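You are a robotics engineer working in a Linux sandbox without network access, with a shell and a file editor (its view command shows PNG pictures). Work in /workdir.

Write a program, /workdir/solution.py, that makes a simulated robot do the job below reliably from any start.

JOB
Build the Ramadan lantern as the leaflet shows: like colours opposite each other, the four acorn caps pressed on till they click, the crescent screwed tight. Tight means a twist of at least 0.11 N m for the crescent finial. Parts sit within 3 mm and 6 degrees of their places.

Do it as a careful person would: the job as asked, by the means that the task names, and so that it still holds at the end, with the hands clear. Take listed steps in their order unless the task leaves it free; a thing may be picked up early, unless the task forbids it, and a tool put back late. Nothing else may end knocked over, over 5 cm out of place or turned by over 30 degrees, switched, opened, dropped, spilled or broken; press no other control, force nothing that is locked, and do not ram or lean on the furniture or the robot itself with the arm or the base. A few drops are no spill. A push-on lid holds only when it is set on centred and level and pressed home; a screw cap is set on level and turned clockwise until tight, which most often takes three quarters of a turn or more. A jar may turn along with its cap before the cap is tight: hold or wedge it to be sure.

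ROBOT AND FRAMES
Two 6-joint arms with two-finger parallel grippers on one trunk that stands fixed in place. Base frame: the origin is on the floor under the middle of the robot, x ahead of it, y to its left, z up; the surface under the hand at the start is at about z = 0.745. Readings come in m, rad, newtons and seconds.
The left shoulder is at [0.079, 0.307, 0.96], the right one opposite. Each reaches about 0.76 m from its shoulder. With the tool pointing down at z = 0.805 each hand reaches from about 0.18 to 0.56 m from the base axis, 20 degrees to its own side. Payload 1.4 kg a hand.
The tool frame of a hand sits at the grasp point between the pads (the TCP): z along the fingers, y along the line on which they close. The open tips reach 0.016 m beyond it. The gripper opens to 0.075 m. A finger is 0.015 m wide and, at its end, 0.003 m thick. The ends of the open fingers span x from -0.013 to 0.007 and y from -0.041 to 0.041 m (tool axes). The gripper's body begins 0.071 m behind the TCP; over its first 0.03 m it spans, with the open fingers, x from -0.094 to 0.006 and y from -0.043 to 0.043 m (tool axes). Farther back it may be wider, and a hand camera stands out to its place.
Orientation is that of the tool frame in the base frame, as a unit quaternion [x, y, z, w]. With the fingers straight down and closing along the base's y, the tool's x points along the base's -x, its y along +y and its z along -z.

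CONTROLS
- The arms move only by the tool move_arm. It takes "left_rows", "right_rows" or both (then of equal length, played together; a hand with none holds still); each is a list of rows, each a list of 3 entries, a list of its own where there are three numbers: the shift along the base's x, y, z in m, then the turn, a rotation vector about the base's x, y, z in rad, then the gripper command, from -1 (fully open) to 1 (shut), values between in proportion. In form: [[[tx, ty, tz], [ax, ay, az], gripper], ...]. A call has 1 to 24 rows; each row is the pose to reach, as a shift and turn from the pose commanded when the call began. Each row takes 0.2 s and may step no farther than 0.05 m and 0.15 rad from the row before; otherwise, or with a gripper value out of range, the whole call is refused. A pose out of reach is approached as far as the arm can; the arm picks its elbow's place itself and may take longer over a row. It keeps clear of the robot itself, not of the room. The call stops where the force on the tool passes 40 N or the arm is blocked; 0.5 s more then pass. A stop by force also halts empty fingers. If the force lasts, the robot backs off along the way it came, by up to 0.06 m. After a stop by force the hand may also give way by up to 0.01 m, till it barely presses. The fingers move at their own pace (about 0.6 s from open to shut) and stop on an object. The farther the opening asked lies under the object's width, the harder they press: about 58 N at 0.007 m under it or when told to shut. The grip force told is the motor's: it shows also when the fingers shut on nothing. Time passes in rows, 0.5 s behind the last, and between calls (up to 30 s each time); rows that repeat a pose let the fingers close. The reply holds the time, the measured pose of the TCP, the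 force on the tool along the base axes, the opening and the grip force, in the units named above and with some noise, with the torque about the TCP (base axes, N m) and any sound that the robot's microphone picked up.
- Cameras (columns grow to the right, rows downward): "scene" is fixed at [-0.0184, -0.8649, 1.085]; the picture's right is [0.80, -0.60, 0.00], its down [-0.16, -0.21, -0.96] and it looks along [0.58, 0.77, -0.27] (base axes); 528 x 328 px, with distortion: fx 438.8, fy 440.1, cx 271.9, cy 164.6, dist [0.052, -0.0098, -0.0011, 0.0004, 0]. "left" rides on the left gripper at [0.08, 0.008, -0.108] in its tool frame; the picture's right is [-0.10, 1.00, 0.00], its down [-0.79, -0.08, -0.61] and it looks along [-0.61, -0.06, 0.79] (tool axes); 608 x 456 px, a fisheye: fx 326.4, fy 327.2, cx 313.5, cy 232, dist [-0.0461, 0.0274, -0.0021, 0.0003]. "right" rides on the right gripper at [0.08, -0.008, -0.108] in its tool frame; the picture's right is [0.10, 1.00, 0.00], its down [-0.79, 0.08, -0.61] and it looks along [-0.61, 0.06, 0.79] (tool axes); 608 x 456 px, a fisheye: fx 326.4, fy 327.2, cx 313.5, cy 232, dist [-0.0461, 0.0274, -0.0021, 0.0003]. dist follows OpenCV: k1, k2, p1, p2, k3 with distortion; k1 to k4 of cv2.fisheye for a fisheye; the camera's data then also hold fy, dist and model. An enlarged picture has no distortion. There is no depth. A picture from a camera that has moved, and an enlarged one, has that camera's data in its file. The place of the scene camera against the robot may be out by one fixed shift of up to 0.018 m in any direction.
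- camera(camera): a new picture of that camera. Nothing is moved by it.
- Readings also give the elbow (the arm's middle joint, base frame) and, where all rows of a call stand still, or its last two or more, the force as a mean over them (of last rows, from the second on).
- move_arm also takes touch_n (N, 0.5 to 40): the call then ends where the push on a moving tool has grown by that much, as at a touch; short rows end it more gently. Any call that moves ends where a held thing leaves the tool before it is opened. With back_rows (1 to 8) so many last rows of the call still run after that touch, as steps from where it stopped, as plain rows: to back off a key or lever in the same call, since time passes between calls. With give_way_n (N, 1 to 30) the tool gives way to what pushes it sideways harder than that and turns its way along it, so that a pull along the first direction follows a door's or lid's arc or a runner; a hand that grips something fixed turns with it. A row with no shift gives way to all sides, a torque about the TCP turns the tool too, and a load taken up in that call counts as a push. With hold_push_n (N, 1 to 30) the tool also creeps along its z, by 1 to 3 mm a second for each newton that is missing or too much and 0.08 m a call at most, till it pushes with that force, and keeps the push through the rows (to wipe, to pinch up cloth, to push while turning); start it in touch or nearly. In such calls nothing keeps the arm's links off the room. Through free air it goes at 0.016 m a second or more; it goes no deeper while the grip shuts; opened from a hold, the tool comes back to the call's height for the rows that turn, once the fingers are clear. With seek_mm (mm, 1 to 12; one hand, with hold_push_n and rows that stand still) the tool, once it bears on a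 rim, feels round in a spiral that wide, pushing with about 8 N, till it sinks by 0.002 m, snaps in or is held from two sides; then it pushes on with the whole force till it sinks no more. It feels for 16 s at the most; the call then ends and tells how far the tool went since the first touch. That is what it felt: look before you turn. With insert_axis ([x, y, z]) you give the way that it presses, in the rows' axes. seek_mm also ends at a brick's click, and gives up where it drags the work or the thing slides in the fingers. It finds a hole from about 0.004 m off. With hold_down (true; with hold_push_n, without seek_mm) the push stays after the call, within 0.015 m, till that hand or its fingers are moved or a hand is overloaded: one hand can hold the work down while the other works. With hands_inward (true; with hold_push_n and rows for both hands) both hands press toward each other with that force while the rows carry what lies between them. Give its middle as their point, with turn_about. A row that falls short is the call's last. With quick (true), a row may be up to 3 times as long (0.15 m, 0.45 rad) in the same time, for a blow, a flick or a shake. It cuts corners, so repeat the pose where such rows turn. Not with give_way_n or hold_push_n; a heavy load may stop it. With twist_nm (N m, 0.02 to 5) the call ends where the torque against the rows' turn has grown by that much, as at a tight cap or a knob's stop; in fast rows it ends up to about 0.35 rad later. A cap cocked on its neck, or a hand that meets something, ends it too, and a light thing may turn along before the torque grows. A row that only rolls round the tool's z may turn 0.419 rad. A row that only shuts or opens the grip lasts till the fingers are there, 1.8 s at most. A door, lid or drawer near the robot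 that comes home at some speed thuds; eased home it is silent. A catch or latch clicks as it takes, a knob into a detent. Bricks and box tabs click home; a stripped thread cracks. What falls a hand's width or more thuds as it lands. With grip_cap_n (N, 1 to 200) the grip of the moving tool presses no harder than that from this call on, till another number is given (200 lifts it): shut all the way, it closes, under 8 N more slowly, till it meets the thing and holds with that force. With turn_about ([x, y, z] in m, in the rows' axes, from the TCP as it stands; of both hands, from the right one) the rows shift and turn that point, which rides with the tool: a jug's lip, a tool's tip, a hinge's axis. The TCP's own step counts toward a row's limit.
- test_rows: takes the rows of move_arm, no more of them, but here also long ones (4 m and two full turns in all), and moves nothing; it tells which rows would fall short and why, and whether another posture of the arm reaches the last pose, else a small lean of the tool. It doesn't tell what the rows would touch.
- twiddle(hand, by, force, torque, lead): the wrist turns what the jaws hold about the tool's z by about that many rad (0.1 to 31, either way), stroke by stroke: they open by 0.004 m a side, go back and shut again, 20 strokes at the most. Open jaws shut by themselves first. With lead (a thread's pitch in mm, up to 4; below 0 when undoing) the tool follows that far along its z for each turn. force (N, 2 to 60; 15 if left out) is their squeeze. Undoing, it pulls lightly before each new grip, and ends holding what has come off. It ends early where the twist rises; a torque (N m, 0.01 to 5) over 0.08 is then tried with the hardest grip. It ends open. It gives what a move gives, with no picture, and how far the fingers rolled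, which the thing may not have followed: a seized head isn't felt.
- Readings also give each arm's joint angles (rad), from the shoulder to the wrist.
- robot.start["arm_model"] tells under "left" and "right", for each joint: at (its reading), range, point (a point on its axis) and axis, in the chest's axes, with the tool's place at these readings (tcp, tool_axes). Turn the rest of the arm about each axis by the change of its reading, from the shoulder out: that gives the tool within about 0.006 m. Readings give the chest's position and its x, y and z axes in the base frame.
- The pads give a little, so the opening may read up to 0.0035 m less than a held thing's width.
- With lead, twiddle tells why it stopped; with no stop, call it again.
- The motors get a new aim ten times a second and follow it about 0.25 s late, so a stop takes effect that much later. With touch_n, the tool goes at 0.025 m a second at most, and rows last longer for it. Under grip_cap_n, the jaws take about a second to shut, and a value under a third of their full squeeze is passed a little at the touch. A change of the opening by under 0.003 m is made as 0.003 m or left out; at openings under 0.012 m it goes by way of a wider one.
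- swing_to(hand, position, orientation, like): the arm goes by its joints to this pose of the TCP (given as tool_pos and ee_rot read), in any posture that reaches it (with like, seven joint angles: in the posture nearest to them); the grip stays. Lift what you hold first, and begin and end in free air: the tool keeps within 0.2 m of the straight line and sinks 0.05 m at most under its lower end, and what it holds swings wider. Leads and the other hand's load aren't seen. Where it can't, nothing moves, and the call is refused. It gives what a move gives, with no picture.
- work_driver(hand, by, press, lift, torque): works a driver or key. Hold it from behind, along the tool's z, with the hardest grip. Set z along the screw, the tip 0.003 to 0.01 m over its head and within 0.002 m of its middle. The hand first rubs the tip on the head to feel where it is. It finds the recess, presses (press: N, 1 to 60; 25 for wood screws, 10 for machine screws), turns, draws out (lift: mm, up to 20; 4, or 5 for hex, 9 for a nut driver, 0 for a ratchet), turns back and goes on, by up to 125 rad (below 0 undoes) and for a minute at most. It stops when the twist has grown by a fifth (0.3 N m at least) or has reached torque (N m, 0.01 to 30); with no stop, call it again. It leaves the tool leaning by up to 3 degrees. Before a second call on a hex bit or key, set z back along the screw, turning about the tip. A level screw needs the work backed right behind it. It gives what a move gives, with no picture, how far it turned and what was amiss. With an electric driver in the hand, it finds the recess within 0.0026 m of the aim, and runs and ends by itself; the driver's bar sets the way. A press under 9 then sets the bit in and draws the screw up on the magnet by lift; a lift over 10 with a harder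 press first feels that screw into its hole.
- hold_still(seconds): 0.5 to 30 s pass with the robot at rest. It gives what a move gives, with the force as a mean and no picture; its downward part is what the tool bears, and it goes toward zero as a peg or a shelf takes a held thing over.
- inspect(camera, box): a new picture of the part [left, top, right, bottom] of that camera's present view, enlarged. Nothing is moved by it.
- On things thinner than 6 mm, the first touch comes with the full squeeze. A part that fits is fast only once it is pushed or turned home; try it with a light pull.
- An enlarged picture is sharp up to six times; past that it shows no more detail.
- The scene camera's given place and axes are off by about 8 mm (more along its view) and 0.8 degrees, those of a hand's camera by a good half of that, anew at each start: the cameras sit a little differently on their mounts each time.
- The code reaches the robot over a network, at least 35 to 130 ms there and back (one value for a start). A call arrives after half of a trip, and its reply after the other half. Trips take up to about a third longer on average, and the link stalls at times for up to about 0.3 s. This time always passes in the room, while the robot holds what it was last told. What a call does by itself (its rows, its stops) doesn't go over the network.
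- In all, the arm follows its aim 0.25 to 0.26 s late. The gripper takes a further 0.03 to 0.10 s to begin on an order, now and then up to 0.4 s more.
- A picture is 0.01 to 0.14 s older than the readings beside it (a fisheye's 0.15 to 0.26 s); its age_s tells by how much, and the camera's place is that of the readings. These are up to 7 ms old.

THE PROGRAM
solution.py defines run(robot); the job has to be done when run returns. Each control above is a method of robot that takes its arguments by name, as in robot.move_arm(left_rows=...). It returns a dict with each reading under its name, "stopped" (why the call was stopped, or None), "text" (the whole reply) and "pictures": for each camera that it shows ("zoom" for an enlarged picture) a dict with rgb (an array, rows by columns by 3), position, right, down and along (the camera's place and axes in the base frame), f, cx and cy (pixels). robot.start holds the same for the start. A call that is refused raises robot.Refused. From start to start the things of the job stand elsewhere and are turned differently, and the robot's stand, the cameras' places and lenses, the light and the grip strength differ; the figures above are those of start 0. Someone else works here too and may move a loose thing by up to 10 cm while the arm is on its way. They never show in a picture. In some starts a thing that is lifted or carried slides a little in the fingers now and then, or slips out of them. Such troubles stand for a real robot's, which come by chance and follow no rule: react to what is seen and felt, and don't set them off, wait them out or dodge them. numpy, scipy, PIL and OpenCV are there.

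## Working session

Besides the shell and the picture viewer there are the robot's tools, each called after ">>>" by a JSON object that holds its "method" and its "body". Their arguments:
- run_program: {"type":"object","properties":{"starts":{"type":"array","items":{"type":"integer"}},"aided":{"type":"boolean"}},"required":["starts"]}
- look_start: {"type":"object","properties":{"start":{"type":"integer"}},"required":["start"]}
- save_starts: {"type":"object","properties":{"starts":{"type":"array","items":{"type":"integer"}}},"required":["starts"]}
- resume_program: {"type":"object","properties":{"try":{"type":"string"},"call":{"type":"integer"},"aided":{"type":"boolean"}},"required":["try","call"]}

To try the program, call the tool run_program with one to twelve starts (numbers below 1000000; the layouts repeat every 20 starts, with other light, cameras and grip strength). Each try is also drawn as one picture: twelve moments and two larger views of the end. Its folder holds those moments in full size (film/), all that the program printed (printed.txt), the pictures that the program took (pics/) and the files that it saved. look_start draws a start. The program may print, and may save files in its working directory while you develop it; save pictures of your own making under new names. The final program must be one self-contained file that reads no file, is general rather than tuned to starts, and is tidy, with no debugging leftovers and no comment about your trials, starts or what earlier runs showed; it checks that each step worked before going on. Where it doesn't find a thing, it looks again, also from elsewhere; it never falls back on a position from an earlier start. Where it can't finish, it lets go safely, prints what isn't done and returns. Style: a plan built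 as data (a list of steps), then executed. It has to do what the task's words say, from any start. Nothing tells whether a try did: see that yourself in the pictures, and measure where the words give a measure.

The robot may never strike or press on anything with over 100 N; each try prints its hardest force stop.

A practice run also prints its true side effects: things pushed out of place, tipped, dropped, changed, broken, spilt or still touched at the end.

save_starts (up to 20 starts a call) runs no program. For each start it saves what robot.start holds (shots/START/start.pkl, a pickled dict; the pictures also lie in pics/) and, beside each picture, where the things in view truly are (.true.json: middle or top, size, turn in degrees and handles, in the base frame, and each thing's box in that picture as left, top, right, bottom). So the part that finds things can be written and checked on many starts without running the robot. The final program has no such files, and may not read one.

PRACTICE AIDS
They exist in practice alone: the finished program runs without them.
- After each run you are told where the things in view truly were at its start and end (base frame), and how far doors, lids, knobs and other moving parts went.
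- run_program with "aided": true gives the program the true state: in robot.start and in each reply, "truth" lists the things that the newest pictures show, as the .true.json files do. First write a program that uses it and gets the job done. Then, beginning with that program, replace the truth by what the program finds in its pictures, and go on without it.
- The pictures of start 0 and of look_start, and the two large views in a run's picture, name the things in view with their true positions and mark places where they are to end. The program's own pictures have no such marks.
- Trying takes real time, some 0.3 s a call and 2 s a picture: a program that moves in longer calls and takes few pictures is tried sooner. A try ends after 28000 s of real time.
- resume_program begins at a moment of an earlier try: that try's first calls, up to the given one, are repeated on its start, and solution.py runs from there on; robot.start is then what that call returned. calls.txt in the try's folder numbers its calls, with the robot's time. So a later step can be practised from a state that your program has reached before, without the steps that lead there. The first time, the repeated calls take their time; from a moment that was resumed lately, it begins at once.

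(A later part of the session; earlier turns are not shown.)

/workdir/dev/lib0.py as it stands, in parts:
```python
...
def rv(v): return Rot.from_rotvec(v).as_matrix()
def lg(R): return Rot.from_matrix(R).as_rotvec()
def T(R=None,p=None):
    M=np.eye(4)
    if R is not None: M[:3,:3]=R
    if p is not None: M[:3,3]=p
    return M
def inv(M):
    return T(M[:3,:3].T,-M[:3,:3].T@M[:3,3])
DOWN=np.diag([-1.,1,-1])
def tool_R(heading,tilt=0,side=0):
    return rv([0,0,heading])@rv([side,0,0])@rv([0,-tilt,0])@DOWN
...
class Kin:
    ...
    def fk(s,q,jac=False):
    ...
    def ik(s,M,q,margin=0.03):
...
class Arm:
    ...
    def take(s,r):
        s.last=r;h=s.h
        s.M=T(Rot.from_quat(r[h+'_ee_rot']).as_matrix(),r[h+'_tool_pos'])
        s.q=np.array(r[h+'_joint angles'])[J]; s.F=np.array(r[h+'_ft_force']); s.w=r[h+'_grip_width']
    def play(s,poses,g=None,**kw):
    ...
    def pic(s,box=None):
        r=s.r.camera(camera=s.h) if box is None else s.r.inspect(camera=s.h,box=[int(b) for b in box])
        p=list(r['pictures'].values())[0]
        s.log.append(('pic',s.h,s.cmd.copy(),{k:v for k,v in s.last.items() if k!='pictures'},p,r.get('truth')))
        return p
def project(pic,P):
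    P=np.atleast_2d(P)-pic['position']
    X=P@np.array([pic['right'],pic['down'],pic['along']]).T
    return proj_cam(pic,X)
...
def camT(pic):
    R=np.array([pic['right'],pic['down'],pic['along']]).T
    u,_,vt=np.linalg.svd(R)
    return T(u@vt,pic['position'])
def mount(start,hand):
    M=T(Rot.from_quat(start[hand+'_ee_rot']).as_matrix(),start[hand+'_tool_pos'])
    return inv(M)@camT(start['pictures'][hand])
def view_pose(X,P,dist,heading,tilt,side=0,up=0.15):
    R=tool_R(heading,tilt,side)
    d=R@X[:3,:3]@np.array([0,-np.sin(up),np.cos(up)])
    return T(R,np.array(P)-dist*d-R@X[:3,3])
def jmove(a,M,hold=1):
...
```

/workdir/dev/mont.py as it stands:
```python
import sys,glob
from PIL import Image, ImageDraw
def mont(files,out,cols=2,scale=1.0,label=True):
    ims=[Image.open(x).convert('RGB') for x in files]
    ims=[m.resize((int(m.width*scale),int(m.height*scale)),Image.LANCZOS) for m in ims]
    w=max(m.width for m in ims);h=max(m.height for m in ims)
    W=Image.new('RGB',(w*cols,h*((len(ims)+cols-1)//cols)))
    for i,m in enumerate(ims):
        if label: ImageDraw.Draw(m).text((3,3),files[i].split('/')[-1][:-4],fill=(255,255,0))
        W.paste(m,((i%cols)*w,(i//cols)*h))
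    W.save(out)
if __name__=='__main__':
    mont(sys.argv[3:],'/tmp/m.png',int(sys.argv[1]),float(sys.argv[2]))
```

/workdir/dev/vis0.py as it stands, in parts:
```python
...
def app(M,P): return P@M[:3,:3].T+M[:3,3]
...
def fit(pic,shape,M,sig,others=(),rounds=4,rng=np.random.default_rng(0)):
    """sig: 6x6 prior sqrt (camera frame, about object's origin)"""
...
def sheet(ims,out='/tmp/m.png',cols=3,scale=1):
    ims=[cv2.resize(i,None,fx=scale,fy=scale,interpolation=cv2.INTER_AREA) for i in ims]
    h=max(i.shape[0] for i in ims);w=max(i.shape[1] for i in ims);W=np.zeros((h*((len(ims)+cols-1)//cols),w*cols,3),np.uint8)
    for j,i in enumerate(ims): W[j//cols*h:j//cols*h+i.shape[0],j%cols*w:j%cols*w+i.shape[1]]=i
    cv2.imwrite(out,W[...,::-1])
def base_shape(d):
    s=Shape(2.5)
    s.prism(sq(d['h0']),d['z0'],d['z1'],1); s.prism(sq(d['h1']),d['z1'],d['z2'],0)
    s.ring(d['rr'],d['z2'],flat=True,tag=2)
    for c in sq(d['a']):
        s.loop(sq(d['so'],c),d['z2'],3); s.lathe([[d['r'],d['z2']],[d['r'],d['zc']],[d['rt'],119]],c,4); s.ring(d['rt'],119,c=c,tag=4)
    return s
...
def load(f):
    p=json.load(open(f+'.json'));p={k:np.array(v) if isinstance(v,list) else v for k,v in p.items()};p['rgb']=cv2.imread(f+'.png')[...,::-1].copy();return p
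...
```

>>> {"method": "run_program", "body": {"starts": [8], "aided": true}}

```text
start 8: the program ran to its end; ended at 35 s after 34 calls; force stops 0; side effects: none; picture: runs/008_start8/film.png
truly, at the start (base frame, m): brass lantern base middle [0.423, 0.008, 0.805], turned -104.0 degrees; grooved pillar middle [0.299, 0.157, 0.797], turned -90.0 degrees; grooved pillar middle [0.363, 0.157, 0.797], turned -90.0 degrees; grooved pillar middle [0.427, 0.157, 0.797], turned -90.0 degrees; grooved pillar middle [0.491, 0.157, 0.797], turned -90.0 degrees; red glass pane middle [0.335, 0.357, 0.794], turned -90.0 degrees; green glass pane middle [0.335, 0.252, 0.794], turned -90.0 degrees; green glass pane middle [0.455, 0.357, 0.794], turned -90.0 degrees; red glass pane middle [0.455, 0.252, 0.794], turned -90.0 degrees; candle holder middle [0.29, -0.221, 0.759], turned -94.0 degrees; battery candle middle [0.275, -0.429, 0.781], turned 166.0 degrees; lantern top plate middle [0.422, -0.261, 0.758], turned -94.0 degrees; lantern dome middle [0.468, -0.376, 0.786], turned 48.0 degrees; acorn cap middle [0.368, -0.348, 0.757], turned 160.0 degrees; acorn cap middle [0.348, -0.231, 0.757], turned 3.0 degrees; acorn cap middle [0.384, -0.383, 0.757], turned 138.0 degrees
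truly, at the end (base frame, m): brass lantern base middle [0.374, -0.012, 0.805], turned -138.0 degrees; grooved pillar middle [0.299, 0.157, 0.797], turned -90.0 degrees; grooved pillar middle [0.363, 0.157, 0.797], turned -90.0 degrees; grooved pillar middle [0.427, 0.157, 0.797], turned -90.0 degrees; grooved pillar middle [0.491, 0.157, 0.797], turned -90.0 degrees; red glass pane middle [0.335, 0.357, 0.794], turned -90.0 degrees; green glass pane middle [0.335, 0.252, 0.794], turned -90.0 degrees; green glass pane middle [0.455, 0.357, 0.794], turned -90.0 degrees; red glass pane middle [0.455, 0.252, 0.794], turned -90.0 degrees; candle holder middle [0.29, -0.221, 0.759], turned -94.0 degrees; battery candle middle [0.275, -0.429, 0.781], turned 166.0 degrees; lantern top plate middle [0.422, -0.261, 0.758], turned -94.0 degrees; lantern dome middle [0.468, -0.376, 0.786], turned 48.0 degrees; acorn cap middle [0.368, -0.348, 0.757], turned 160.0 degrees; acorn cap middle [0.348, -0.231, 0.757], turned 3.0 degrees; acorn cap middle [0.384, -0.383, 0.757], turned 138.0 degrees
at [1.7887 1.935  8.6   ] [-0.4  0.   1.2] 0.045 0.0
shut [0.0887 4.035  7.6   ] [-1.1 -1.4  1.6] 0.0046 58.1
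drag [17.7887  5.635   8.1   ] [8.3 2.  3.5] 0.0047 57.7
drag [31.7887  6.835   8.5   ] [ 5.7 -2.2  3. ] 0.0047 58.4
drag [31.1887  8.435   7.8   ] [ 8.2 -0.4  2.6] 0.0049 58.0
drag [45.5887 10.835   8.8   ] [11.6  2.6  2.3] 0.0047 57.8
drag [45.1887 15.635   8.5   ] [10.1  1.6  2.9] 0.0047 57.6
turn [36.2887 18.435   8.3   ] [ 6.5 -0.7  0.4] 0.0047 58.5
turn [32.7887 19.735   8.4   ] [ 5.6 -1.1  1.7] 0.0047 58.0
turn [31.0887 20.535   8.7   ] [ 5.  -0.5  1. ] 0.0047 58.3
[0.3054 0.1325 1.1011] True
[0.2061 0.1066 1.1011] True
```

```bash
cd /workdir; rm /tmp/m.png; python3 dev/mont.py 3 0.8 $(ls runs/008_start8/pics/*zoom.png)
```

```text
(no output)
```

View /tmp/m.png

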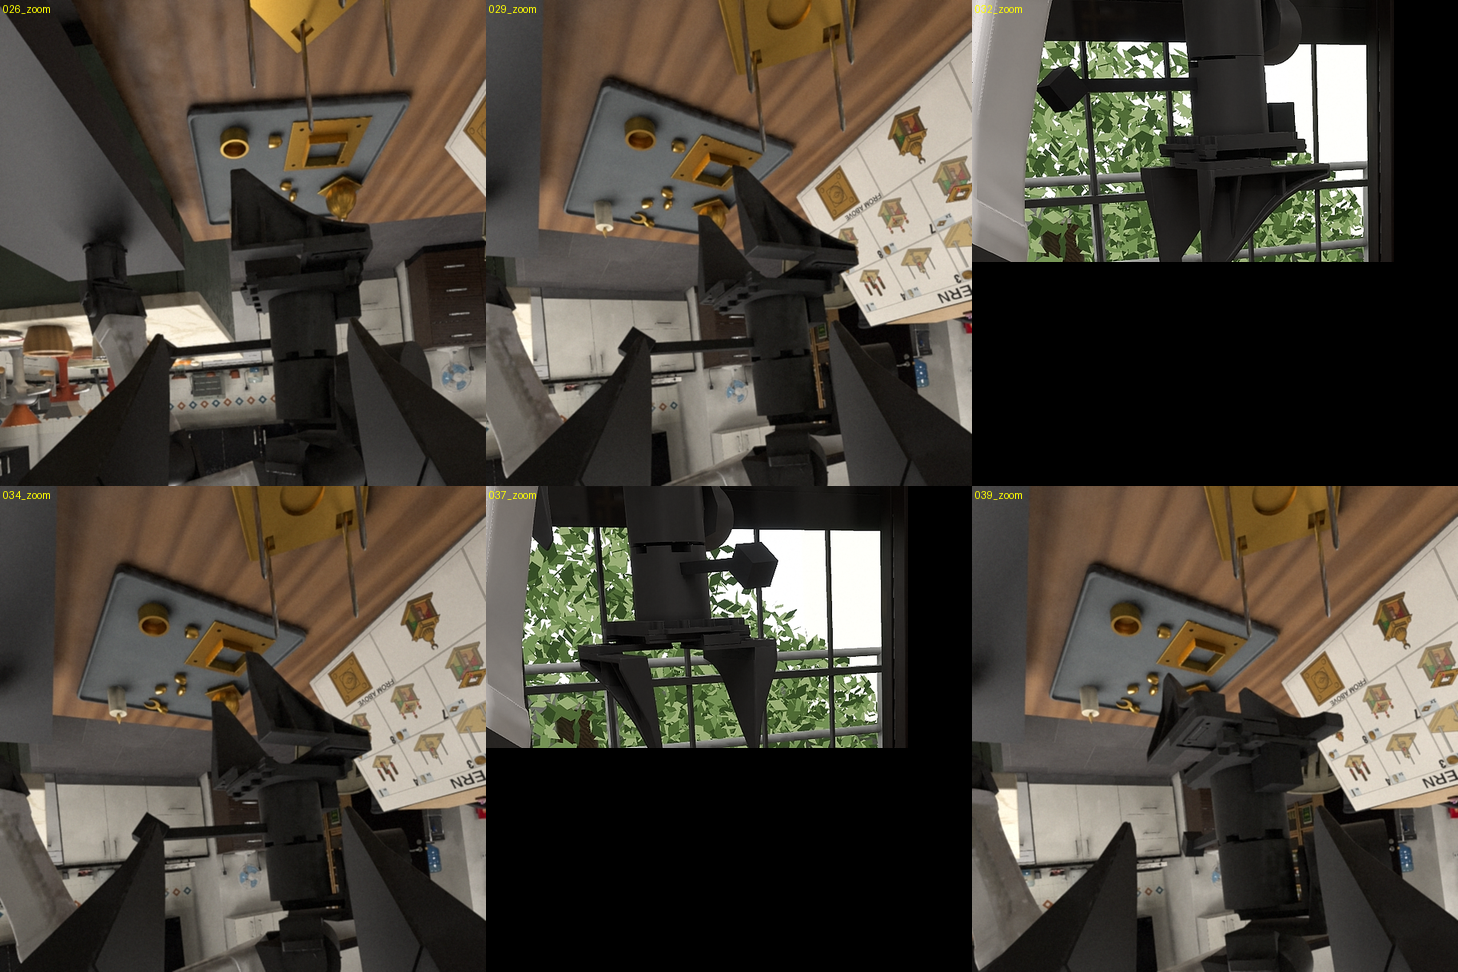

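```bash
cd /workdir
cat > solution.py <<'E'
import sys; sys.path.insert(0,'/workdir/dev')
from lib0 import *
def run(robot):
    log=[]
    l=Arm(robot,'left',log); jmove(l,T(DOWN,[0.25,0.42,0.98]))
    a=Arm(robot,'right',log)
    sc=robot.start['pictures']['scene']; P=np.array([0.36,-0.25,0.93])
    v=P+[0,0,.04]-sc['position']; v/=np.linalg.norm(v); az=np.arctan2(v[1],v[0]); el=np.arcsin(-v[2])
    def shot():
        c=(a.M@[-0.03,0,-0.04,1])[:3]; uv=project(sc,c)[0]
        r=robot.inspect(camera='scene',box=[int(uv[0]-80),int(max(0,uv[1]-50)),int(uv[0]+80),int(uv[1]+50)])
        log.append(('scene',a.M.copy(),a.w,r['pictures']['zoom']))
    for R in (tool_R(az,-el),tool_R(az-np.pi/2,0,-el),tool_R(az-np.pi/2,0,-np.pi/2+0.25),tool_R(az-np.pi/4,0,0)):
        print(jmove(a,T(R,P))); shot()
    for b,y in((a,-0.2),(l,0.35)):
        jmove(b,T(tool_R(0,-0.3),[0.27,y,0.93]))
        for g in(-1,0,1):
            b.play([b.cmd]*6,g=g); b.pic(); b.pic([150,130,470,450]); 
        b.play([b.cmd]*3,g=-1)
    pickle.dump((robot.start,log),open('log.pkl','wb'))
E
```

```text
(no output)
```

>>> {"method": "run_program", "body": {"starts": [8]}}

```text
start 8: the program ran to its end; ended at 29 s after 30 calls; force stops 0; side effects: none; picture: runs/009_start8/film.png
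truly, at the start (base frame, m): brass lantern base middle [0.423, 0.008, 0.805], turned -104.0 degrees; grooved pillar middle [0.299, 0.157, 0.797], turned -90.0 degrees; grooved pillar middle [0.363, 0.157, 0.797], turned -90.0 degrees; grooved pillar middle [0.427, 0.157, 0.797], turned -90.0 degrees; grooved pillar middle [0.491, 0.157, 0.797], turned -90.0 degrees; red glass pane middle [0.335, 0.357, 0.794], turned -90.0 degrees; green glass pane middle [0.335, 0.252, 0.794], turned -90.0 degrees; green glass pane middle [0.455, 0.357, 0.794], turned -90.0 degrees; red glass pane middle [0.455, 0.252, 0.794], turned -90.0 degrees; candle holder middle [0.29, -0.221, 0.759], turned -94.0 degrees; battery candle middle [0.275, -0.429, 0.781], turned 166.0 degrees; lantern top plate middle [0.422, -0.261, 0.758], turned -94.0 degrees; lantern dome middle [0.468, -0.376, 0.786], turned 48.0 degrees; acorn cap middle [0.368, -0.348, 0.757], turned 160.0 degrees; acorn cap middle [0.348, -0.231, 0.757], turned 3.0 degrees; acorn cap middle [0.384, -0.383, 0.757], turned 138.0 degrees
truly, at the end (base frame, m): brass lantern base middle [0.423, 0.008, 0.805], turned -104.0 degrees; grooved pillar middle [0.299, 0.157, 0.797], turned -90.0 degrees; grooved pillar middle [0.363, 0.157, 0.797], turned -90.0 degrees; grooved pillar middle [0.427, 0.157, 0.797], turned -90.0 degrees; grooved pillar middle [0.491, 0.157, 0.797], turned -90.0 degrees; red glass pane middle [0.335, 0.357, 0.794], turned -90.0 degrees; green glass pane middle [0.335, 0.252, 0.794], turned -90.0 degrees; green glass pane middle [0.455, 0.357, 0.794], turned -90.0 degrees; red glass pane middle [0.455, 0.252, 0.794], turned -90.0 degrees; candle holder middle [0.29, -0.221, 0.759], turned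 -94.0 degrees; battery candle middle [0.275, -0.429, 0.781], turned 166.0 degrees; lantern top plate middle [0.422, -0.261, 0.758], turned -94.0 degrees; lantern dome middle [0.468, -0.376, 0.786], turned 48.0 degrees; acorn cap middle [0.368, -0.348, 0.757], turned 160.0 degrees; acorn cap middle [0.348, -0.231, 0.757], turned 3.0 degrees; acorn cap middle [0.384, -0.383, 0.757], turned 138.0 degrees
True
True
False
True
```

```bash
cd /workdir; cat > /tmp/t5.py <<'E'
import sys; sys.path.insert(0,'/workdir/dev')
from vis0 import *
st,log=pickle.load(open('runs/009_start8/log.pkl','rb'))
ims=[]
for e,(u,v,c) in zip([e for e in log if e[0]=='scene'],[(1,2,[0,0,0]),(0,2,[0,-.04,0]),(0,1,[0,0,-.07]),(0,2,[0,-.04,0])]):
    _,M,w,p=e
    g=np.arange(-300,300)*0.0004
    A,B=np.meshgrid(g+(-0.02 if u==0 else 0),g+(-0.06 if v==2 else 0));P=np.zeros((600,600,3))+c;P[...,u]=A;P[...,v]=B
    uv=project(p,app(M,P.reshape(-1,3))).reshape(600,600,2).astype(np.float32)
    im=cv2.remap((255*(p['rgb']/255.)**0.55).astype(np.uint8),uv[...,0],uv[...,1],cv2.INTER_CUBIC)
    for k in range(0,600,50):
        cv2.putText(im,f'{A[0,k]*1e3:.0f}',(k,12),0,0.4,(255,255,0));cv2.putText(im,f'{B[k,0]*1e3:.0f}',(0,k),0,0.4,(255,255,0))
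        for j in range(0,600,50): cv2.drawMarker(im,(k,j),(255,0,0),0,5)
    ims.append(im)
sheet(ims,cols=2)
E
python3 /tmp/t5.py
```

```text
(no output)
```

View /tmp/m.png

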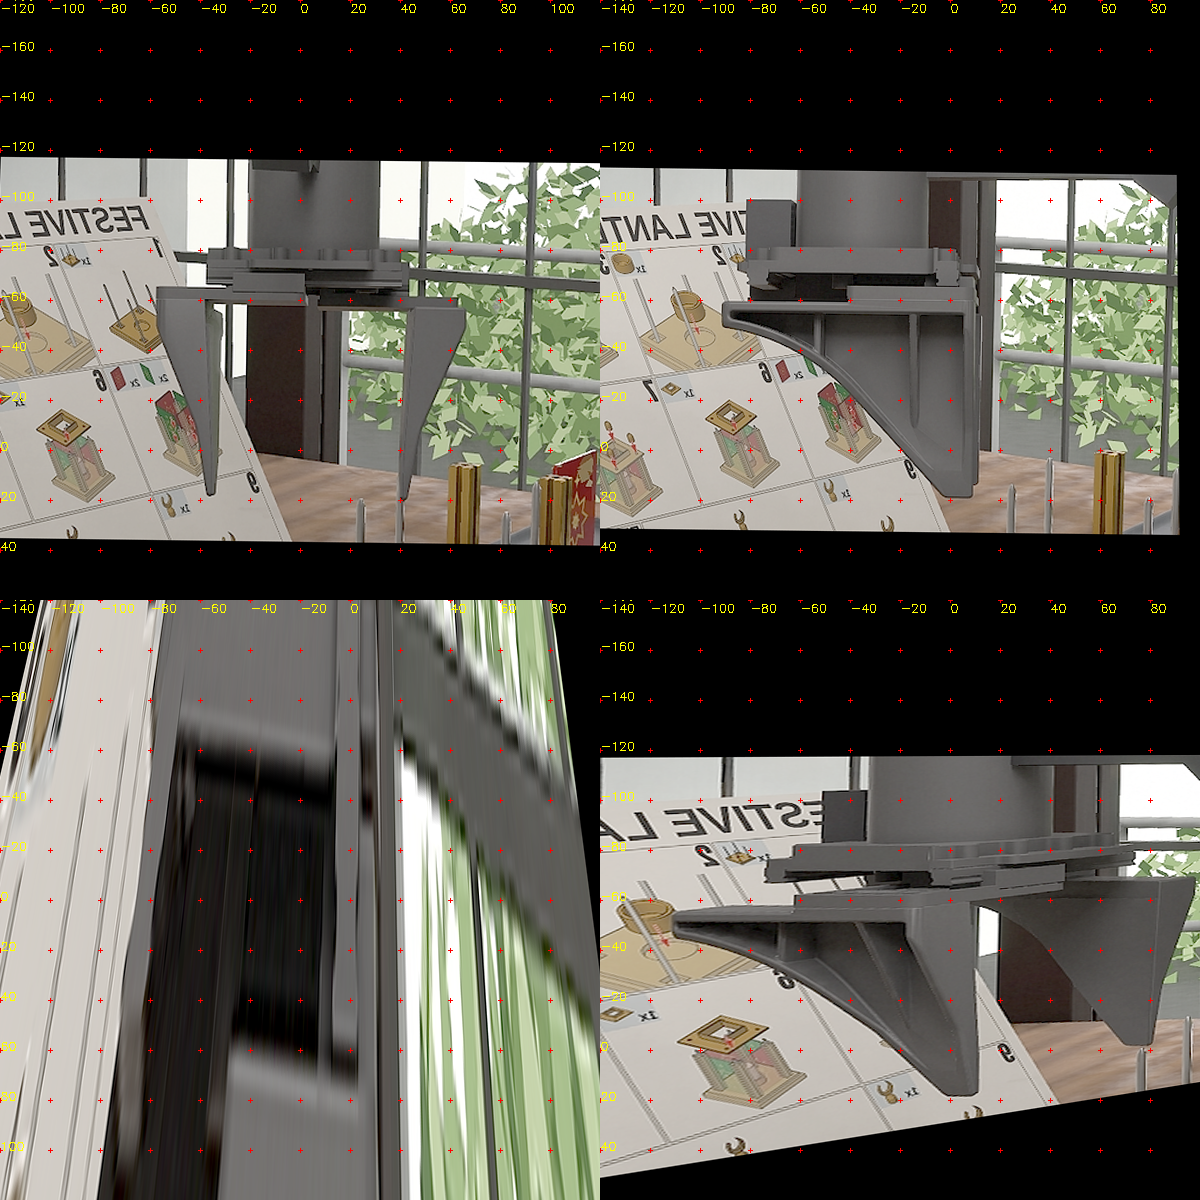

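```bash
cd /workdir
cat > solution.py <<'E'
import sys; sys.path.insert(0,'/workdir/dev')
from lib0 import *
def run(robot):
    log=[]
    l=Arm(robot,'left',log); jmove(l,T(DOWN,[0.25,0.42,0.98]))
    a=Arm(robot,'right',log); X=mount(robot.start,'right')
    B=np.array([0.446,-0.078,0.79])
    jmove(a,view_pose(X,B,0.24,0.5,0.2,0,0.2),2)
    q=a.k.ik(a.cmd,a.q); p=a.pic(); uv=project(p,B)[0]; box=[uv[0]-140,max(0,uv[1]-140),uv[0]+140,uv[1]+140]
    for j in range(6):
        s=[0.004,0.008,0.007,0.006,0.006,0.008][j]
        for d in [5,1,1,-1,-1,-1,-1,-1,-1,-1,-1,1,1,1,-2]:
            q[j]+=d*s; a.play([a.k.fk(q)]*2); a.pic(box)
    pickle.dump((robot.start,log),open('log.pkl','wb'))
E
```

```text
(no output)
```

>>> {"method": "run_program", "body": {"starts": [0]}}

```text
start 0: the program ran to its end; ended at 100 s after 183 calls; force stops 0; side effects: none; picture: runs/010_start0/film.png
truly, at the start (base frame, m): brass lantern base middle [0.446, -0.078, 0.805], turned -113.0 degrees; grooved pillar middle [0.349, 0.107, 0.797], turned -90.0 degrees; grooved pillar middle [0.413, 0.107, 0.797], turned -90.0 degrees; grooved pillar middle [0.477, 0.107, 0.797], turned -90.0 degrees; grooved pillar middle [0.541, 0.107, 0.797], turned -90.0 degrees; red glass pane middle [0.385, 0.307, 0.794], turned -90.0 degrees; green glass pane middle [0.385, 0.202, 0.794], turned -90.0 degrees; green glass pane middle [0.505, 0.307, 0.794], turned -90.0 degrees; red glass pane middle [0.505, 0.202, 0.794], turned -90.0 degrees; candle holder middle [0.436, -0.394, 0.759], turned 167.0 degrees; battery candle middle [0.374, -0.35, 0.781], turned 69.0 degrees; lantern top plate middle [0.487, -0.303, 0.758], turned -90.0 degrees; lantern dome middle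 [0.541, -0.486, 0.786], turned -128.0 degrees; acorn cap middle [0.313, -0.367, 0.757], turned 33.0 degrees; acorn cap middle [0.354, -0.397, 0.757], turned 136.0 degrees; acorn cap middle [0.611, -0.35, 0.752], turned 13.0 degrees
truly, at the end (base frame, m): brass lantern base middle [0.446, -0.078, 0.805], turned -113.0 degrees; grooved pillar middle [0.349, 0.107, 0.797], turned -90.0 degrees; grooved pillar middle [0.413, 0.107, 0.797], turned -90.0 degrees; grooved pillar middle [0.477, 0.107, 0.797], turned -90.0 degrees; grooved pillar middle [0.541, 0.107, 0.797], turned -90.0 degrees; red glass pane middle [0.385, 0.307, 0.794], turned -90.0 degrees; green glass pane middle [0.385, 0.202, 0.794], turned -90.0 degrees; green glass pane middle [0.505, 0.307, 0.794], turned -90.0 degrees; red glass pane middle [0.505, 0.202, 0.794], turned -90.0 degrees; candle holder middle [0.436, -0.394, 0.759], turned 167.0 degrees; battery candle middle [0.374, -0.35, 0.781], turned 69.0 degrees; lantern top plate middle [0.487, -0.303, 0.758], turned -90.0 degrees; lantern dome middle [0.541, -0.486, 0.786], turned -128.0 degrees; acorn cap middle [0.313, -0.367, 0.757], turned 33.0 degrees; acorn cap middle [0.354, -0.397, 0.757], turned 136.0 degrees; acorn cap middle [0.611, -0.35, 0.752], turned 13.0 degrees
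```

```bash
cd /workdir; cat > /tmp/t6.py <<'E'
import sys; sys.path.insert(0,'/workdir/dev')
from vis0 import *
d={'h0': 61.39, 'z0': 4, 'z1': 11.1, 'h1': 56, 'z2': 17, 'rr': 20.5, 'a': 40, 'so': 8.25, 'r': 2.4, 'zc': 115, 'rt': 0.7}
sh=base_shape(d)
st,log=pickle.load(open('runs/010_start0/log.pkl','rb'));k=Kin(st,'right');X=mount(st,'right')
B=T(rv([0,0,np.radians(-113)]),[0.446,-0.078,0.745]);out=[];E=np.eye(4)
for n,e in enumerate([e for e in log if e[0]=='pic' and 'model' not in e[4]]):
    p=e[4];M,i=fit(p,sh,inv(camT(p)@E)@B,np.diag([.008,.008,.008,.03,.03,.03])*(1 if n==0 else .2))
    C=B@inv(M);E=inv(camT(p))@C
    qr=np.array(e[3]['right_joint angles'])[J]
    out.append((k.ik(e[2],qr),qr,k.ik(camT(p)@inv(X),qr),C,camT(p),e[3]['right_ft_force'],e[3]['right_moment']))
pickle.dump(out,open('/tmp/steps.pkl','wb'))
E
cat > /tmp/t7.py <<'E'
import sys; sys.path.insert(0,'/workdir/dev')
from vis0 import *
st=pickle.load(open('shots/0/start.pkl','rb'));k=Kin(st,'right');X=mount(st,'right')
out=pickle.load(open('/tmp/steps.pkl','rb'));c=np.array([0.446,-0.078,0.79]);W=np.r_[1,1,1,.08,.08,.08]
for j in range(6):
    o=out[j*15:j*15+15];rows=[]
    for qc,qr,qp,C,Cr,F,Mo in o:
        Er=inv(Cr)@C;E0=inv(o[0][4])@o[0][3];Dl=C@inv(Cr@E0)
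        e=np.r_[app(Dl,c)-c,lg(Dl[:3,:3])]*W;_,_,A,P,_=k.fk(qp,True);g=np.r_[np.cross(A[j],c-P[j]),A[j]]*W
        x=g@e/(g@g);rows.append([(qc[j]-o[0][0][j]),(qp[j]-o[0][0][j]),qc[j]-qp[j],x,np.linalg.norm(e-x*g)])
    print('joint',j)
    for nm,r in zip(['cmd','read','c-r','true-read','resid mm'],np.array(rows).T*1e3): print(f'{nm:10s}',' '.join(f'{v:6.1f}' for v in r))
E
export OMP_NUM_THREADS=1 OPENBLAS_NUM_THREADS=1; python3 /tmp/t6.py; python3 /tmp/t7.py
```

```text
joint 0
cmd           0.0    4.0    8.0    4.0   -0.0   -4.0   -8.0  -12.0  -16.0  -20.0  -24.0  -20.0  -16.0  -12.0  -20.0
read         -1.2    0.4    4.6    3.2    0.3   -2.4   -3.9   -9.6  -13.6  -17.0  -20.8  -19.5  -17.5  -15.9  -19.6
c-r           1.2    3.6    3.4    0.8   -0.3   -1.6   -4.1   -2.4   -2.4   -3.0   -3.2   -0.5    1.5    3.9   -0.4
true-read     0.0   -0.6    0.2    1.6    4.2    5.5    5.1    5.2    5.5    5.2    5.5    4.2    2.1    0.5    4.0
resid mm      0.0    0.2    0.5    0.4    0.4    0.5    0.4    0.5    0.2    0.4    0.4    0.4    0.5    0.4    0.5
joint 1
cmd           0.0    8.0   16.0    8.0    0.0   -8.0  -16.0  -24.0  -32.0  -40.0  -48.0  -40.0  -32.0  -24.0  -40.0
read        -15.5   -5.1    4.5    4.2    3.8    3.0    2.2   -9.9  -11.2  -19.6  -33.2  -33.5  -32.1  -31.3  -31.8
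c-r          15.5   13.1   11.5    3.8   -3.8  -11.0  -18.2  -14.1  -20.8  -20.4  -14.8   -6.5    0.1    7.3   -8.3
true-read     0.0   -0.1   -0.1    0.5    1.2    1.7    1.9    2.5    2.1    2.7    2.8    2.1    1.9    1.2    2.0
resid mm      0.0    0.5    0.4    0.8    1.0    0.9    0.6    0.3    0.3    0.3    0.5    0.2    0.2    0.7    0.4
joint 2
cmd           0.0    7.0   14.0    7.0    0.0   -7.0  -14.0  -21.0  -28.0  -35.0  -42.0  -35.0  -28.0  -21.0  -35.0
read        -13.4    2.0    8.3    8.5    3.4    2.8   -7.8   -9.6  -16.5  -30.6  -32.8  -32.9  -32.4  -18.5  -22.8
c-r          13.4    5.0    5.7   -1.5   -3.4   -9.8   -6.2  -11.4  -11.5   -4.4   -9.2   -2.1    4.4   -2.5  -12.2
true-read     0.0   -0.1   -0.4   -0.2   -0.2    0.1    0.2    0.5    0.6    0.2    1.1    0.9    0.4    0.7    1.5
resid mm      0.0    0.5    0.3    0.6    0.3    0.5    0.6    0.5    0.4    0.5    0.4    0.4    0.6    0.7    0.5
joint 3
cmd           0.0    6.0   12.0    6.0    0.0   -6.0  -12.0  -18.0  -24.0  -30.0  -36.0  -30.0  -24.0  -18.0  -30.0
read         -6.5    2.2    3.2    7.3    6.8    1.8   -0.7  -16.2  -16.2  -27.7  -35.0  -32.8  -32.5  -32.5  -27.6
c-r           6.5    3.8    8.8   -1.3   -6.8   -7.8  -11.3   -1.7   -7.7   -2.3   -1.0    2.8    8.5   14.5   -2.4
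true-read     0.0   -0.4   -0.3   -0.0    0.3    0.0   -0.2    1.3    1.1    1.0    1.0   -0.4    0.5    0.7    1.4
resid mm      0.0    0.1    0.3    0.6    0.7    0.6    0.5    0.7    0.7    0.5    0.6    0.7    0.9    0.7    1.5
joint 4
cmd           0.0    6.0   12.0    6.0    0.0   -6.0  -12.0  -18.0  -24.0  -30.0  -36.0  -30.0  -24.0  -18.0  -30.0
read         -8.6    1.2    1.4    1.5   -0.7   -0.6   -7.9   -7.9  -13.2  -22.8  -27.0  -26.4  -23.1  -20.5  -22.1
c-r           8.6    4.8   10.6    4.5    0.7   -5.4   -4.1  -10.1  -10.8   -7.2   -9.0   -3.6   -0.9    2.5   -7.8
true-read    -0.0    3.2   -0.0    2.5    2.4    4.7    3.5    6.2    7.3    9.7    5.8    4.8    3.4    2.7    6.7
resid mm      0.0    0.3    0.1    0.3    0.3    0.5    0.2    0.4    0.5    0.6    0.4    0.4    0.3    0.3    0.5
joint 5
cmd           0.0    8.0   16.0    8.0    0.0   -8.0  -16.0  -24.0  -32.0  -40.0  -48.0  -40.0  -32.0  -24.0  -40.0
read         -4.5   -3.6    7.5    7.0    1.9   -3.3   -9.0  -18.4  -21.3  -34.3  -40.0  -39.6  -34.3  -30.8  -36.7
c-r           4.5   11.6    8.5    1.0   -1.9   -4.7   -6.9   -5.5  -10.7   -5.7   -8.0   -0.4    2.3    6.8   -3.3
true-read     0.0   -0.1   -1.0   -0.4    0.6    1.1    1.4    1.0    1.0    1.3    1.7    1.4    0.3    0.5    0.7
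resid mm      0.0    0.4    0.3    0.3    0.2    0.7    0.4    0.2    0.2    0.7    0.6    0.7    0.5    0.3    0.3
```

```bash
cd /workdir
cat > solution.py <<'E'
import sys; sys.path.insert(0,'/workdir/dev')
from lib0 import *
def run(robot):
    log=[];rng=np.random.default_rng(0);out=[]
    a=Arm(robot,'right',log)
    M0=T(tool_R(0.3,0.25),[0.42,-0.2,0.92])
    r=robot.swing_to(hand='right',position=list(M0[:3,3]),orientation=list(Rot.from_matrix(M0[:3,:3]).as_quat())); a.take(r); a.cmd=M0.copy()
    q0=a.k.ik(M0,a.q); D=np.array([3.5,17,11,10,10,9])*1e-3
    def est():
        F,Jm=a.k.fk(a.q,True)[:2]; A=np.vstack([np.eye(6)/4e-4,Jm[:3]/1.2e-4]); return a.q+np.linalg.lstsq(A,np.r_[np.zeros(6),(a.M[:3,3]-F[:3,3])/1.2e-4],rcond=None)[0]
    def play(Q): a.play([a.k.fk(q) for q in Q])
    def dith(q,amp,n,per):
        sg=np.array([1,1,-1,1,1,1])
        Q=[q+sg*D*amp*(1-(i//per*per)/n)*(-1)**(i//per) for i in range(n)]
        play(Q+[q])
    for name,fn in [('plain',lambda q:play([q,q])),('d2.0/1',lambda q:dith(q,2.0,22,1)),('d3.0/1',lambda q:dith(q,3.0,22,1)),('d1.6/2',lambda q:dith(q,1.6,22,2)),('d2.2/1s',lambda q:dith(q,2.2,10,1))]:
        E=[]
        for t in range(12):
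            q=q0+rng.normal(size=6)*0.015
            fn(q); E.append(est()-q)
        E=np.array(E); Jm=a.k.fk(q0,True)[1]
        print(name,'mean',np.round(E.mean(0)*1e3,1),'sd',np.round(E.std(0)*1e3,1),'xyz sd',np.round((E@Jm[:3].T).std(0)*1e3,2))
    for amp in (1.0,1.3,1.6,2.0):
        q=q0.copy(); dith(q,2.0,22,1); E=[]
        for t in range(12):
            b=est(); s=(-1)**(t//2); play([b+s*amp*D,b,b]); E.append((est()-b)*s)
        E=np.array(E); print('pulse',amp,'mean',np.round(E.mean(0)*1e3,1),'sd',np.round(E.std(0)*1e3,1))
    pickle.dump(log,open('log.pkl','wb'))
E
```

```text
(no output)
```

>>> {"method": "run_program", "body": {"starts": [0]}}

```text
start 0: the program ran to its end; ended at 312 s after 113 calls; force stops 0; side effects: none; picture: runs/011_start0/film.png
truly, at the start (base frame, m): brass lantern base middle [0.446, -0.078, 0.805], turned -113.0 degrees; grooved pillar middle [0.349, 0.107, 0.797], turned -90.0 degrees; grooved pillar middle [0.413, 0.107, 0.797], turned -90.0 degrees; grooved pillar middle [0.477, 0.107, 0.797], turned -90.0 degrees; grooved pillar middle [0.541, 0.107, 0.797], turned -90.0 degrees; red glass pane middle [0.385, 0.307, 0.794], turned -90.0 degrees; green glass pane middle [0.385, 0.202, 0.794], turned -90.0 degrees; green glass pane middle [0.505, 0.307, 0.794], turned -90.0 degrees; red glass pane middle [0.505, 0.202, 0.794], turned -90.0 degrees; candle holder middle [0.436, -0.394, 0.759], turned 167.0 degrees; battery candle middle [0.374, -0.35, 0.781], turned 69.0 degrees; lantern top plate middle [0.487, -0.303, 0.758], turned -90.0 degrees; lantern dome middle [0.541, -0.486, 0.786], turned -128.0 degrees; acorn cap middle [0.313, -0.367, 0.757], turned 33.0 degrees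; acorn cap middle [0.354, -0.397, 0.757], turned 136.0 degrees; acorn cap middle [0.611, -0.35, 0.752], turned 13.0 degrees
truly, at the end (base frame, m): brass lantern base middle [0.446, -0.078, 0.805], turned -113.0 degrees; grooved pillar middle [0.349, 0.107, 0.797], turned -90.0 degrees; grooved pillar middle [0.413, 0.107, 0.797], turned -90.0 degrees; grooved pillar middle [0.477, 0.107, 0.797], turned -90.0 degrees; grooved pillar middle [0.541, 0.107, 0.797], turned -90.0 degrees; red glass pane middle [0.385, 0.307, 0.794], turned -90.0 degrees; green glass pane middle [0.385, 0.202, 0.794], turned -90.0 degrees; green glass pane middle [0.505, 0.307, 0.794], turned -90.0 degrees; red glass pane middle [0.505, 0.202, 0.794], turned -90.0 degrees; candle holder middle [0.436, -0.394, 0.759], turned 167.0 degrees; battery candle middle [0.374, -0.35, 0.781], turned 69.0 degrees; lantern top plate middle [0.487, -0.303, 0.758], turned -90.0 degrees; lantern dome middle [0.541, -0.486, 0.786], turned -128.0 degrees; acorn cap middle [0.313, -0.367, 0.757], turned 33.0 degrees; acorn cap middle [0.354, -0.397, 0.757], turned 136.0 degrees; acorn cap middle [0.611, -0.35, 0.752], turned 13.0 degrees
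plain mean [-2.  -2.4 -0.4  0.5  0.4 -0.8] sd [3.8 9.4 7.1 6.9 5.4 5. ] xyz sd [2.92 1.66 2.72]
d2.0/1 mean [-0.6  0.8  3.4 -0.2 -0.9 -0.6] sd [0.5 1.1 1.3 1.8 1.  1.4] xyz sd [0.57 0.33 0.37]
d3.0/1 mean [ 0.3  0.5  4.1 -1.  -1.5 -0.9] sd [1.2 2.6 1.9 2.  1.5 1.2] xyz sd [0.53 0.5  0.68]
d1.6/2 mean [ 0.3  0.7  3.5 -0.9  0.1  1.2] sd [1.4 2.3 2.5 2.2 1.7 0.9] xyz sd [0.52 0.47 0.44]
d2.2/1s mean [-1.5  0.3  4.8 -2.9 -0.9 -0.6] sd [1.6 1.5 2.9 1.8 1.  1.5] xyz sd [0.77 0.6  0.56]
pulse 1.0 mean [-0.5  0.6  0.6  2.5  1.2  2.5] sd [1.3 1.  3.3 2.6 1.9 1.4]
pulse 1.3 mean [-0.   2.4  1.9  1.3  2.2  2.8] sd [0.8 3.1 2.2 2.9 1.3 1.2]
pulse 1.6 mean [1.3 4.1 4.5 3.3 3.  2.9] sd [1.2 2.7 4.8 4.1 1.4 1.9]
pulse 2.0 mean [0.3 9.2 4.3 3.4 3.  2.3] sd [1.3 4.3 6.8 4.9 1.5 3.3]
```

```bash
cd /workdir; ls . dev runs
cat > solution.py <<'E'
import sys; sys.path.insert(0,'/workdir/dev')
from lib0 import *
def run(robot):
  log=[];rng=np.random.default_rng(0);out=[]
  for hand,M0 in (('right',T(tool_R(0.3,0.25),[0.42,-0.2,0.92])),('left',T(tool_R(-0.9,1.0),[0.36,0.2,0.96]))):
    a=Arm(robot,hand,log)
    r=robot.swing_to(hand=hand,position=list(M0[:3,3]),orientation=list(Rot.from_matrix(M0[:3,:3]).as_quat())); a.take(r); a.cmd=M0.copy()
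    q0=a.k.ik(M0,a.q); D=np.array([3.5,17,11,10,10,9])*1e-3
    def est():
        F,Jm=a.k.fk(a.q,True)[:2]; A=np.vstack([np.eye(6)/4e-4,Jm[:3]/1.2e-4]); return a.q+np.linalg.lstsq(A,np.r_[np.zeros(6),(a.M[:3,3]-F[:3,3])/1.2e-4],rcond=None)[0]
    def play(Q): a.play([a.k.fk(q) for q in Q])
    def dith(q,a0,a1,n,DD=D):
        sg=np.array([1,1,-1,1,1,1])
        play([q+sg*DD*am*(-1)**i for i,am in enumerate(np.linspace(a0,a1,n))]+[q])
    D2=np.array([6,17,12,10,11,9])*1e-3
    for name,fn in [('1.8-0.8',lambda q:dith(q,1.8,0.8,23)),('1.6-0.6 D2',lambda q:dith(q,1.6,0.6,23,D2)),('1.3-0.6 D2',lambda q:dith(q,1.3,0.6,23,D2)),('1.0-0.4 D2',lambda q:dith(q,1.0,0.4,23,D2)),('1.5-0.6 D2 n11',lambda q:dith(q,1.5,0.6,11,D2))]:
        E=[]
        for t in range(10):
            q=q0+rng.normal(size=6)*0.008
            fn(q); E.append(est()-q)
        E=np.array(E); Jm=a.k.fk(q0,True)[1]
        print(name,'mean',np.round(E.mean(0)*1e3,1),'sd',np.round(E.std(0)*1e3,1),'xyz sd',np.round((E@Jm[:3].T).std(0)*1e3,2))
E
```

```text
.:
dev
pics
runs
shots
solution.py
start0

dev:
__pycache__
lib0.py
mont.py
vis0.py

runs:
002_start1
003_start0
004_start0
005_start0
006_start0
006_start8
007_start0
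008_start8
009_start8
010_start0
011_start0
```

>>> {"method": "run_program", "body": {"starts": [3]}}

```text
start 3: the program ran to its end; ended at 492 s after 102 calls; force stops 0; side effects: none; picture: runs/012_start3/film.png
truly, at the start (base frame, m): brass lantern base middle [0.403, -0.068, 0.805], turned -97.0 degrees; grooved pillar middle [0.297, 0.123, 0.797], turned -92.0 degrees; grooved pillar middle [0.361, 0.121, 0.797], turned -92.0 degrees; grooved pillar middle [0.425, 0.119, 0.797], turned -92.0 degrees; grooved pillar middle [0.489, 0.117, 0.797], turned -92.0 degrees; red glass pane middle [0.339, 0.322, 0.794], turned -92.0 degrees; green glass pane middle [0.336, 0.217, 0.794], turned -92.0 degrees; green glass pane middle [0.459, 0.318, 0.794], turned -92.0 degrees; red glass pane middle [0.456, 0.213, 0.794], turned -92.0 degrees; candle holder middle [0.347, -0.261, 0.759], turned 45.0 degrees; battery candle middle [0.397, -0.401, 0.781], turned -75.0 degrees; lantern top plate middle [0.445, -0.293, 0.758], turned -90.0 degrees; lantern dome middle [0.467, -0.46, 0.786], turned 28.0 degrees; acorn cap middle [0.295, -0.381, 0.757], turned 44.0 degrees; acorn cap middle [0.565, -0.405, 0.752], turned -8.0 degrees; acorn cap middle [0.308, -0.316, 0.757], turned -94.0 degrees
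truly, at the end (base frame, m): brass lantern base middle [0.403, -0.068, 0.805], turned -97.0 degrees; grooved pillar middle [0.297, 0.123, 0.797], turned -92.0 degrees; grooved pillar middle [0.361, 0.121, 0.797], turned -92.0 degrees; grooved pillar middle [0.425, 0.119, 0.797], turned -92.0 degrees; grooved pillar middle [0.489, 0.117, 0.797], turned -92.0 degrees; red glass pane middle [0.339, 0.322, 0.794], turned -92.0 degrees; green glass pane middle [0.336, 0.217, 0.794], turned -92.0 degrees; green glass pane middle [0.459, 0.318, 0.794], turned -92.0 degrees; red glass pane middle [0.456, 0.213, 0.794], turned -92.0 degrees; candle holder middle [0.347, -0.261, 0.759], turned 45.0 degrees; battery candle middle [0.397, -0.401, 0.781], turned -75.0 degrees; lantern top plate middle [0.445, -0.293, 0.758], turned -90.0 degrees; lantern dome middle [0.467, -0.46, 0.786], turned 28.0 degrees; acorn cap middle [0.295, -0.381, 0.757], turned 44.0 degrees; acorn cap middle [0.565, -0.405, 0.752], turned -8.0 degrees; acorn cap middle [0.308, -0.316, 0.757], turned -94.0 degrees
1.8-0.8 mean [1.4 0.9 3.  0.6 2.1 0.5] sd [1.3 2.1 2.2 2.5 1.5 1.3] xyz sd [0.7  0.53 0.53]
1.6-0.6 D2 mean [ 1.   1.9  1.9  0.3  1.1 -0.3] sd [1.9 1.6 2.  1.9 1.  1.5] xyz sd [0.71 0.62 0.46]
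1.3-0.6 D2 mean [1.2 1.8 1.1 0.5 0.9 1.1] sd [1.6 2.2 3.3 2.6 1.7 1.4] xyz sd [0.93 0.53 0.49]
1.0-0.4 D2 mean [1.6 3.  0.6 0.7 1.  0.9] sd [1.8 3.  2.  1.9 1.9 1.3] xyz sd [0.56 0.43 0.97]
1.5-0.6 D2 n11 mean [ 2.3  3.2  1.3 -0.1  1.7  1.8] sd [0.8 2.  2.4 2.5 1.5 2.3] xyz sd [0.75 0.38 0.64]
1.8-0.8 mean [0.4 3.1 0.6 1.5 2.8 0.4] sd [1.3 2.7 1.9 3.  1.5 2.1] xyz sd [0.69 0.43 0.93]
1.6-0.6 D2 mean [ 2.1  1.3  1.8  0.5  3.1 -0.2] sd [2.3 1.9 1.6 2.8 2.4 1.1] xyz sd [0.46 0.53 0.45]
1.3-0.6 D2 mean [ 2.1  1.7  1.1 -0.   4.   1.2] sd [1.7 1.6 1.4 2.5 2.7 2.3] xyz sd [0.37 0.35 0.48]
1.0-0.4 D2 mean [0.8 1.2 0.9 0.3 1.4 0.3] sd [2.2 2.3 1.5 2.  2.7 1.5] xyz sd [0.45 0.54 0.61]
1.5-0.6 D2 n11 mean [1.7 0.  1.5 1.3 2.4 1.6] sd [2.8 2.9 2.1 3.9 2.8 1.6] xyz sd [0.75 0.73 0.75]
```

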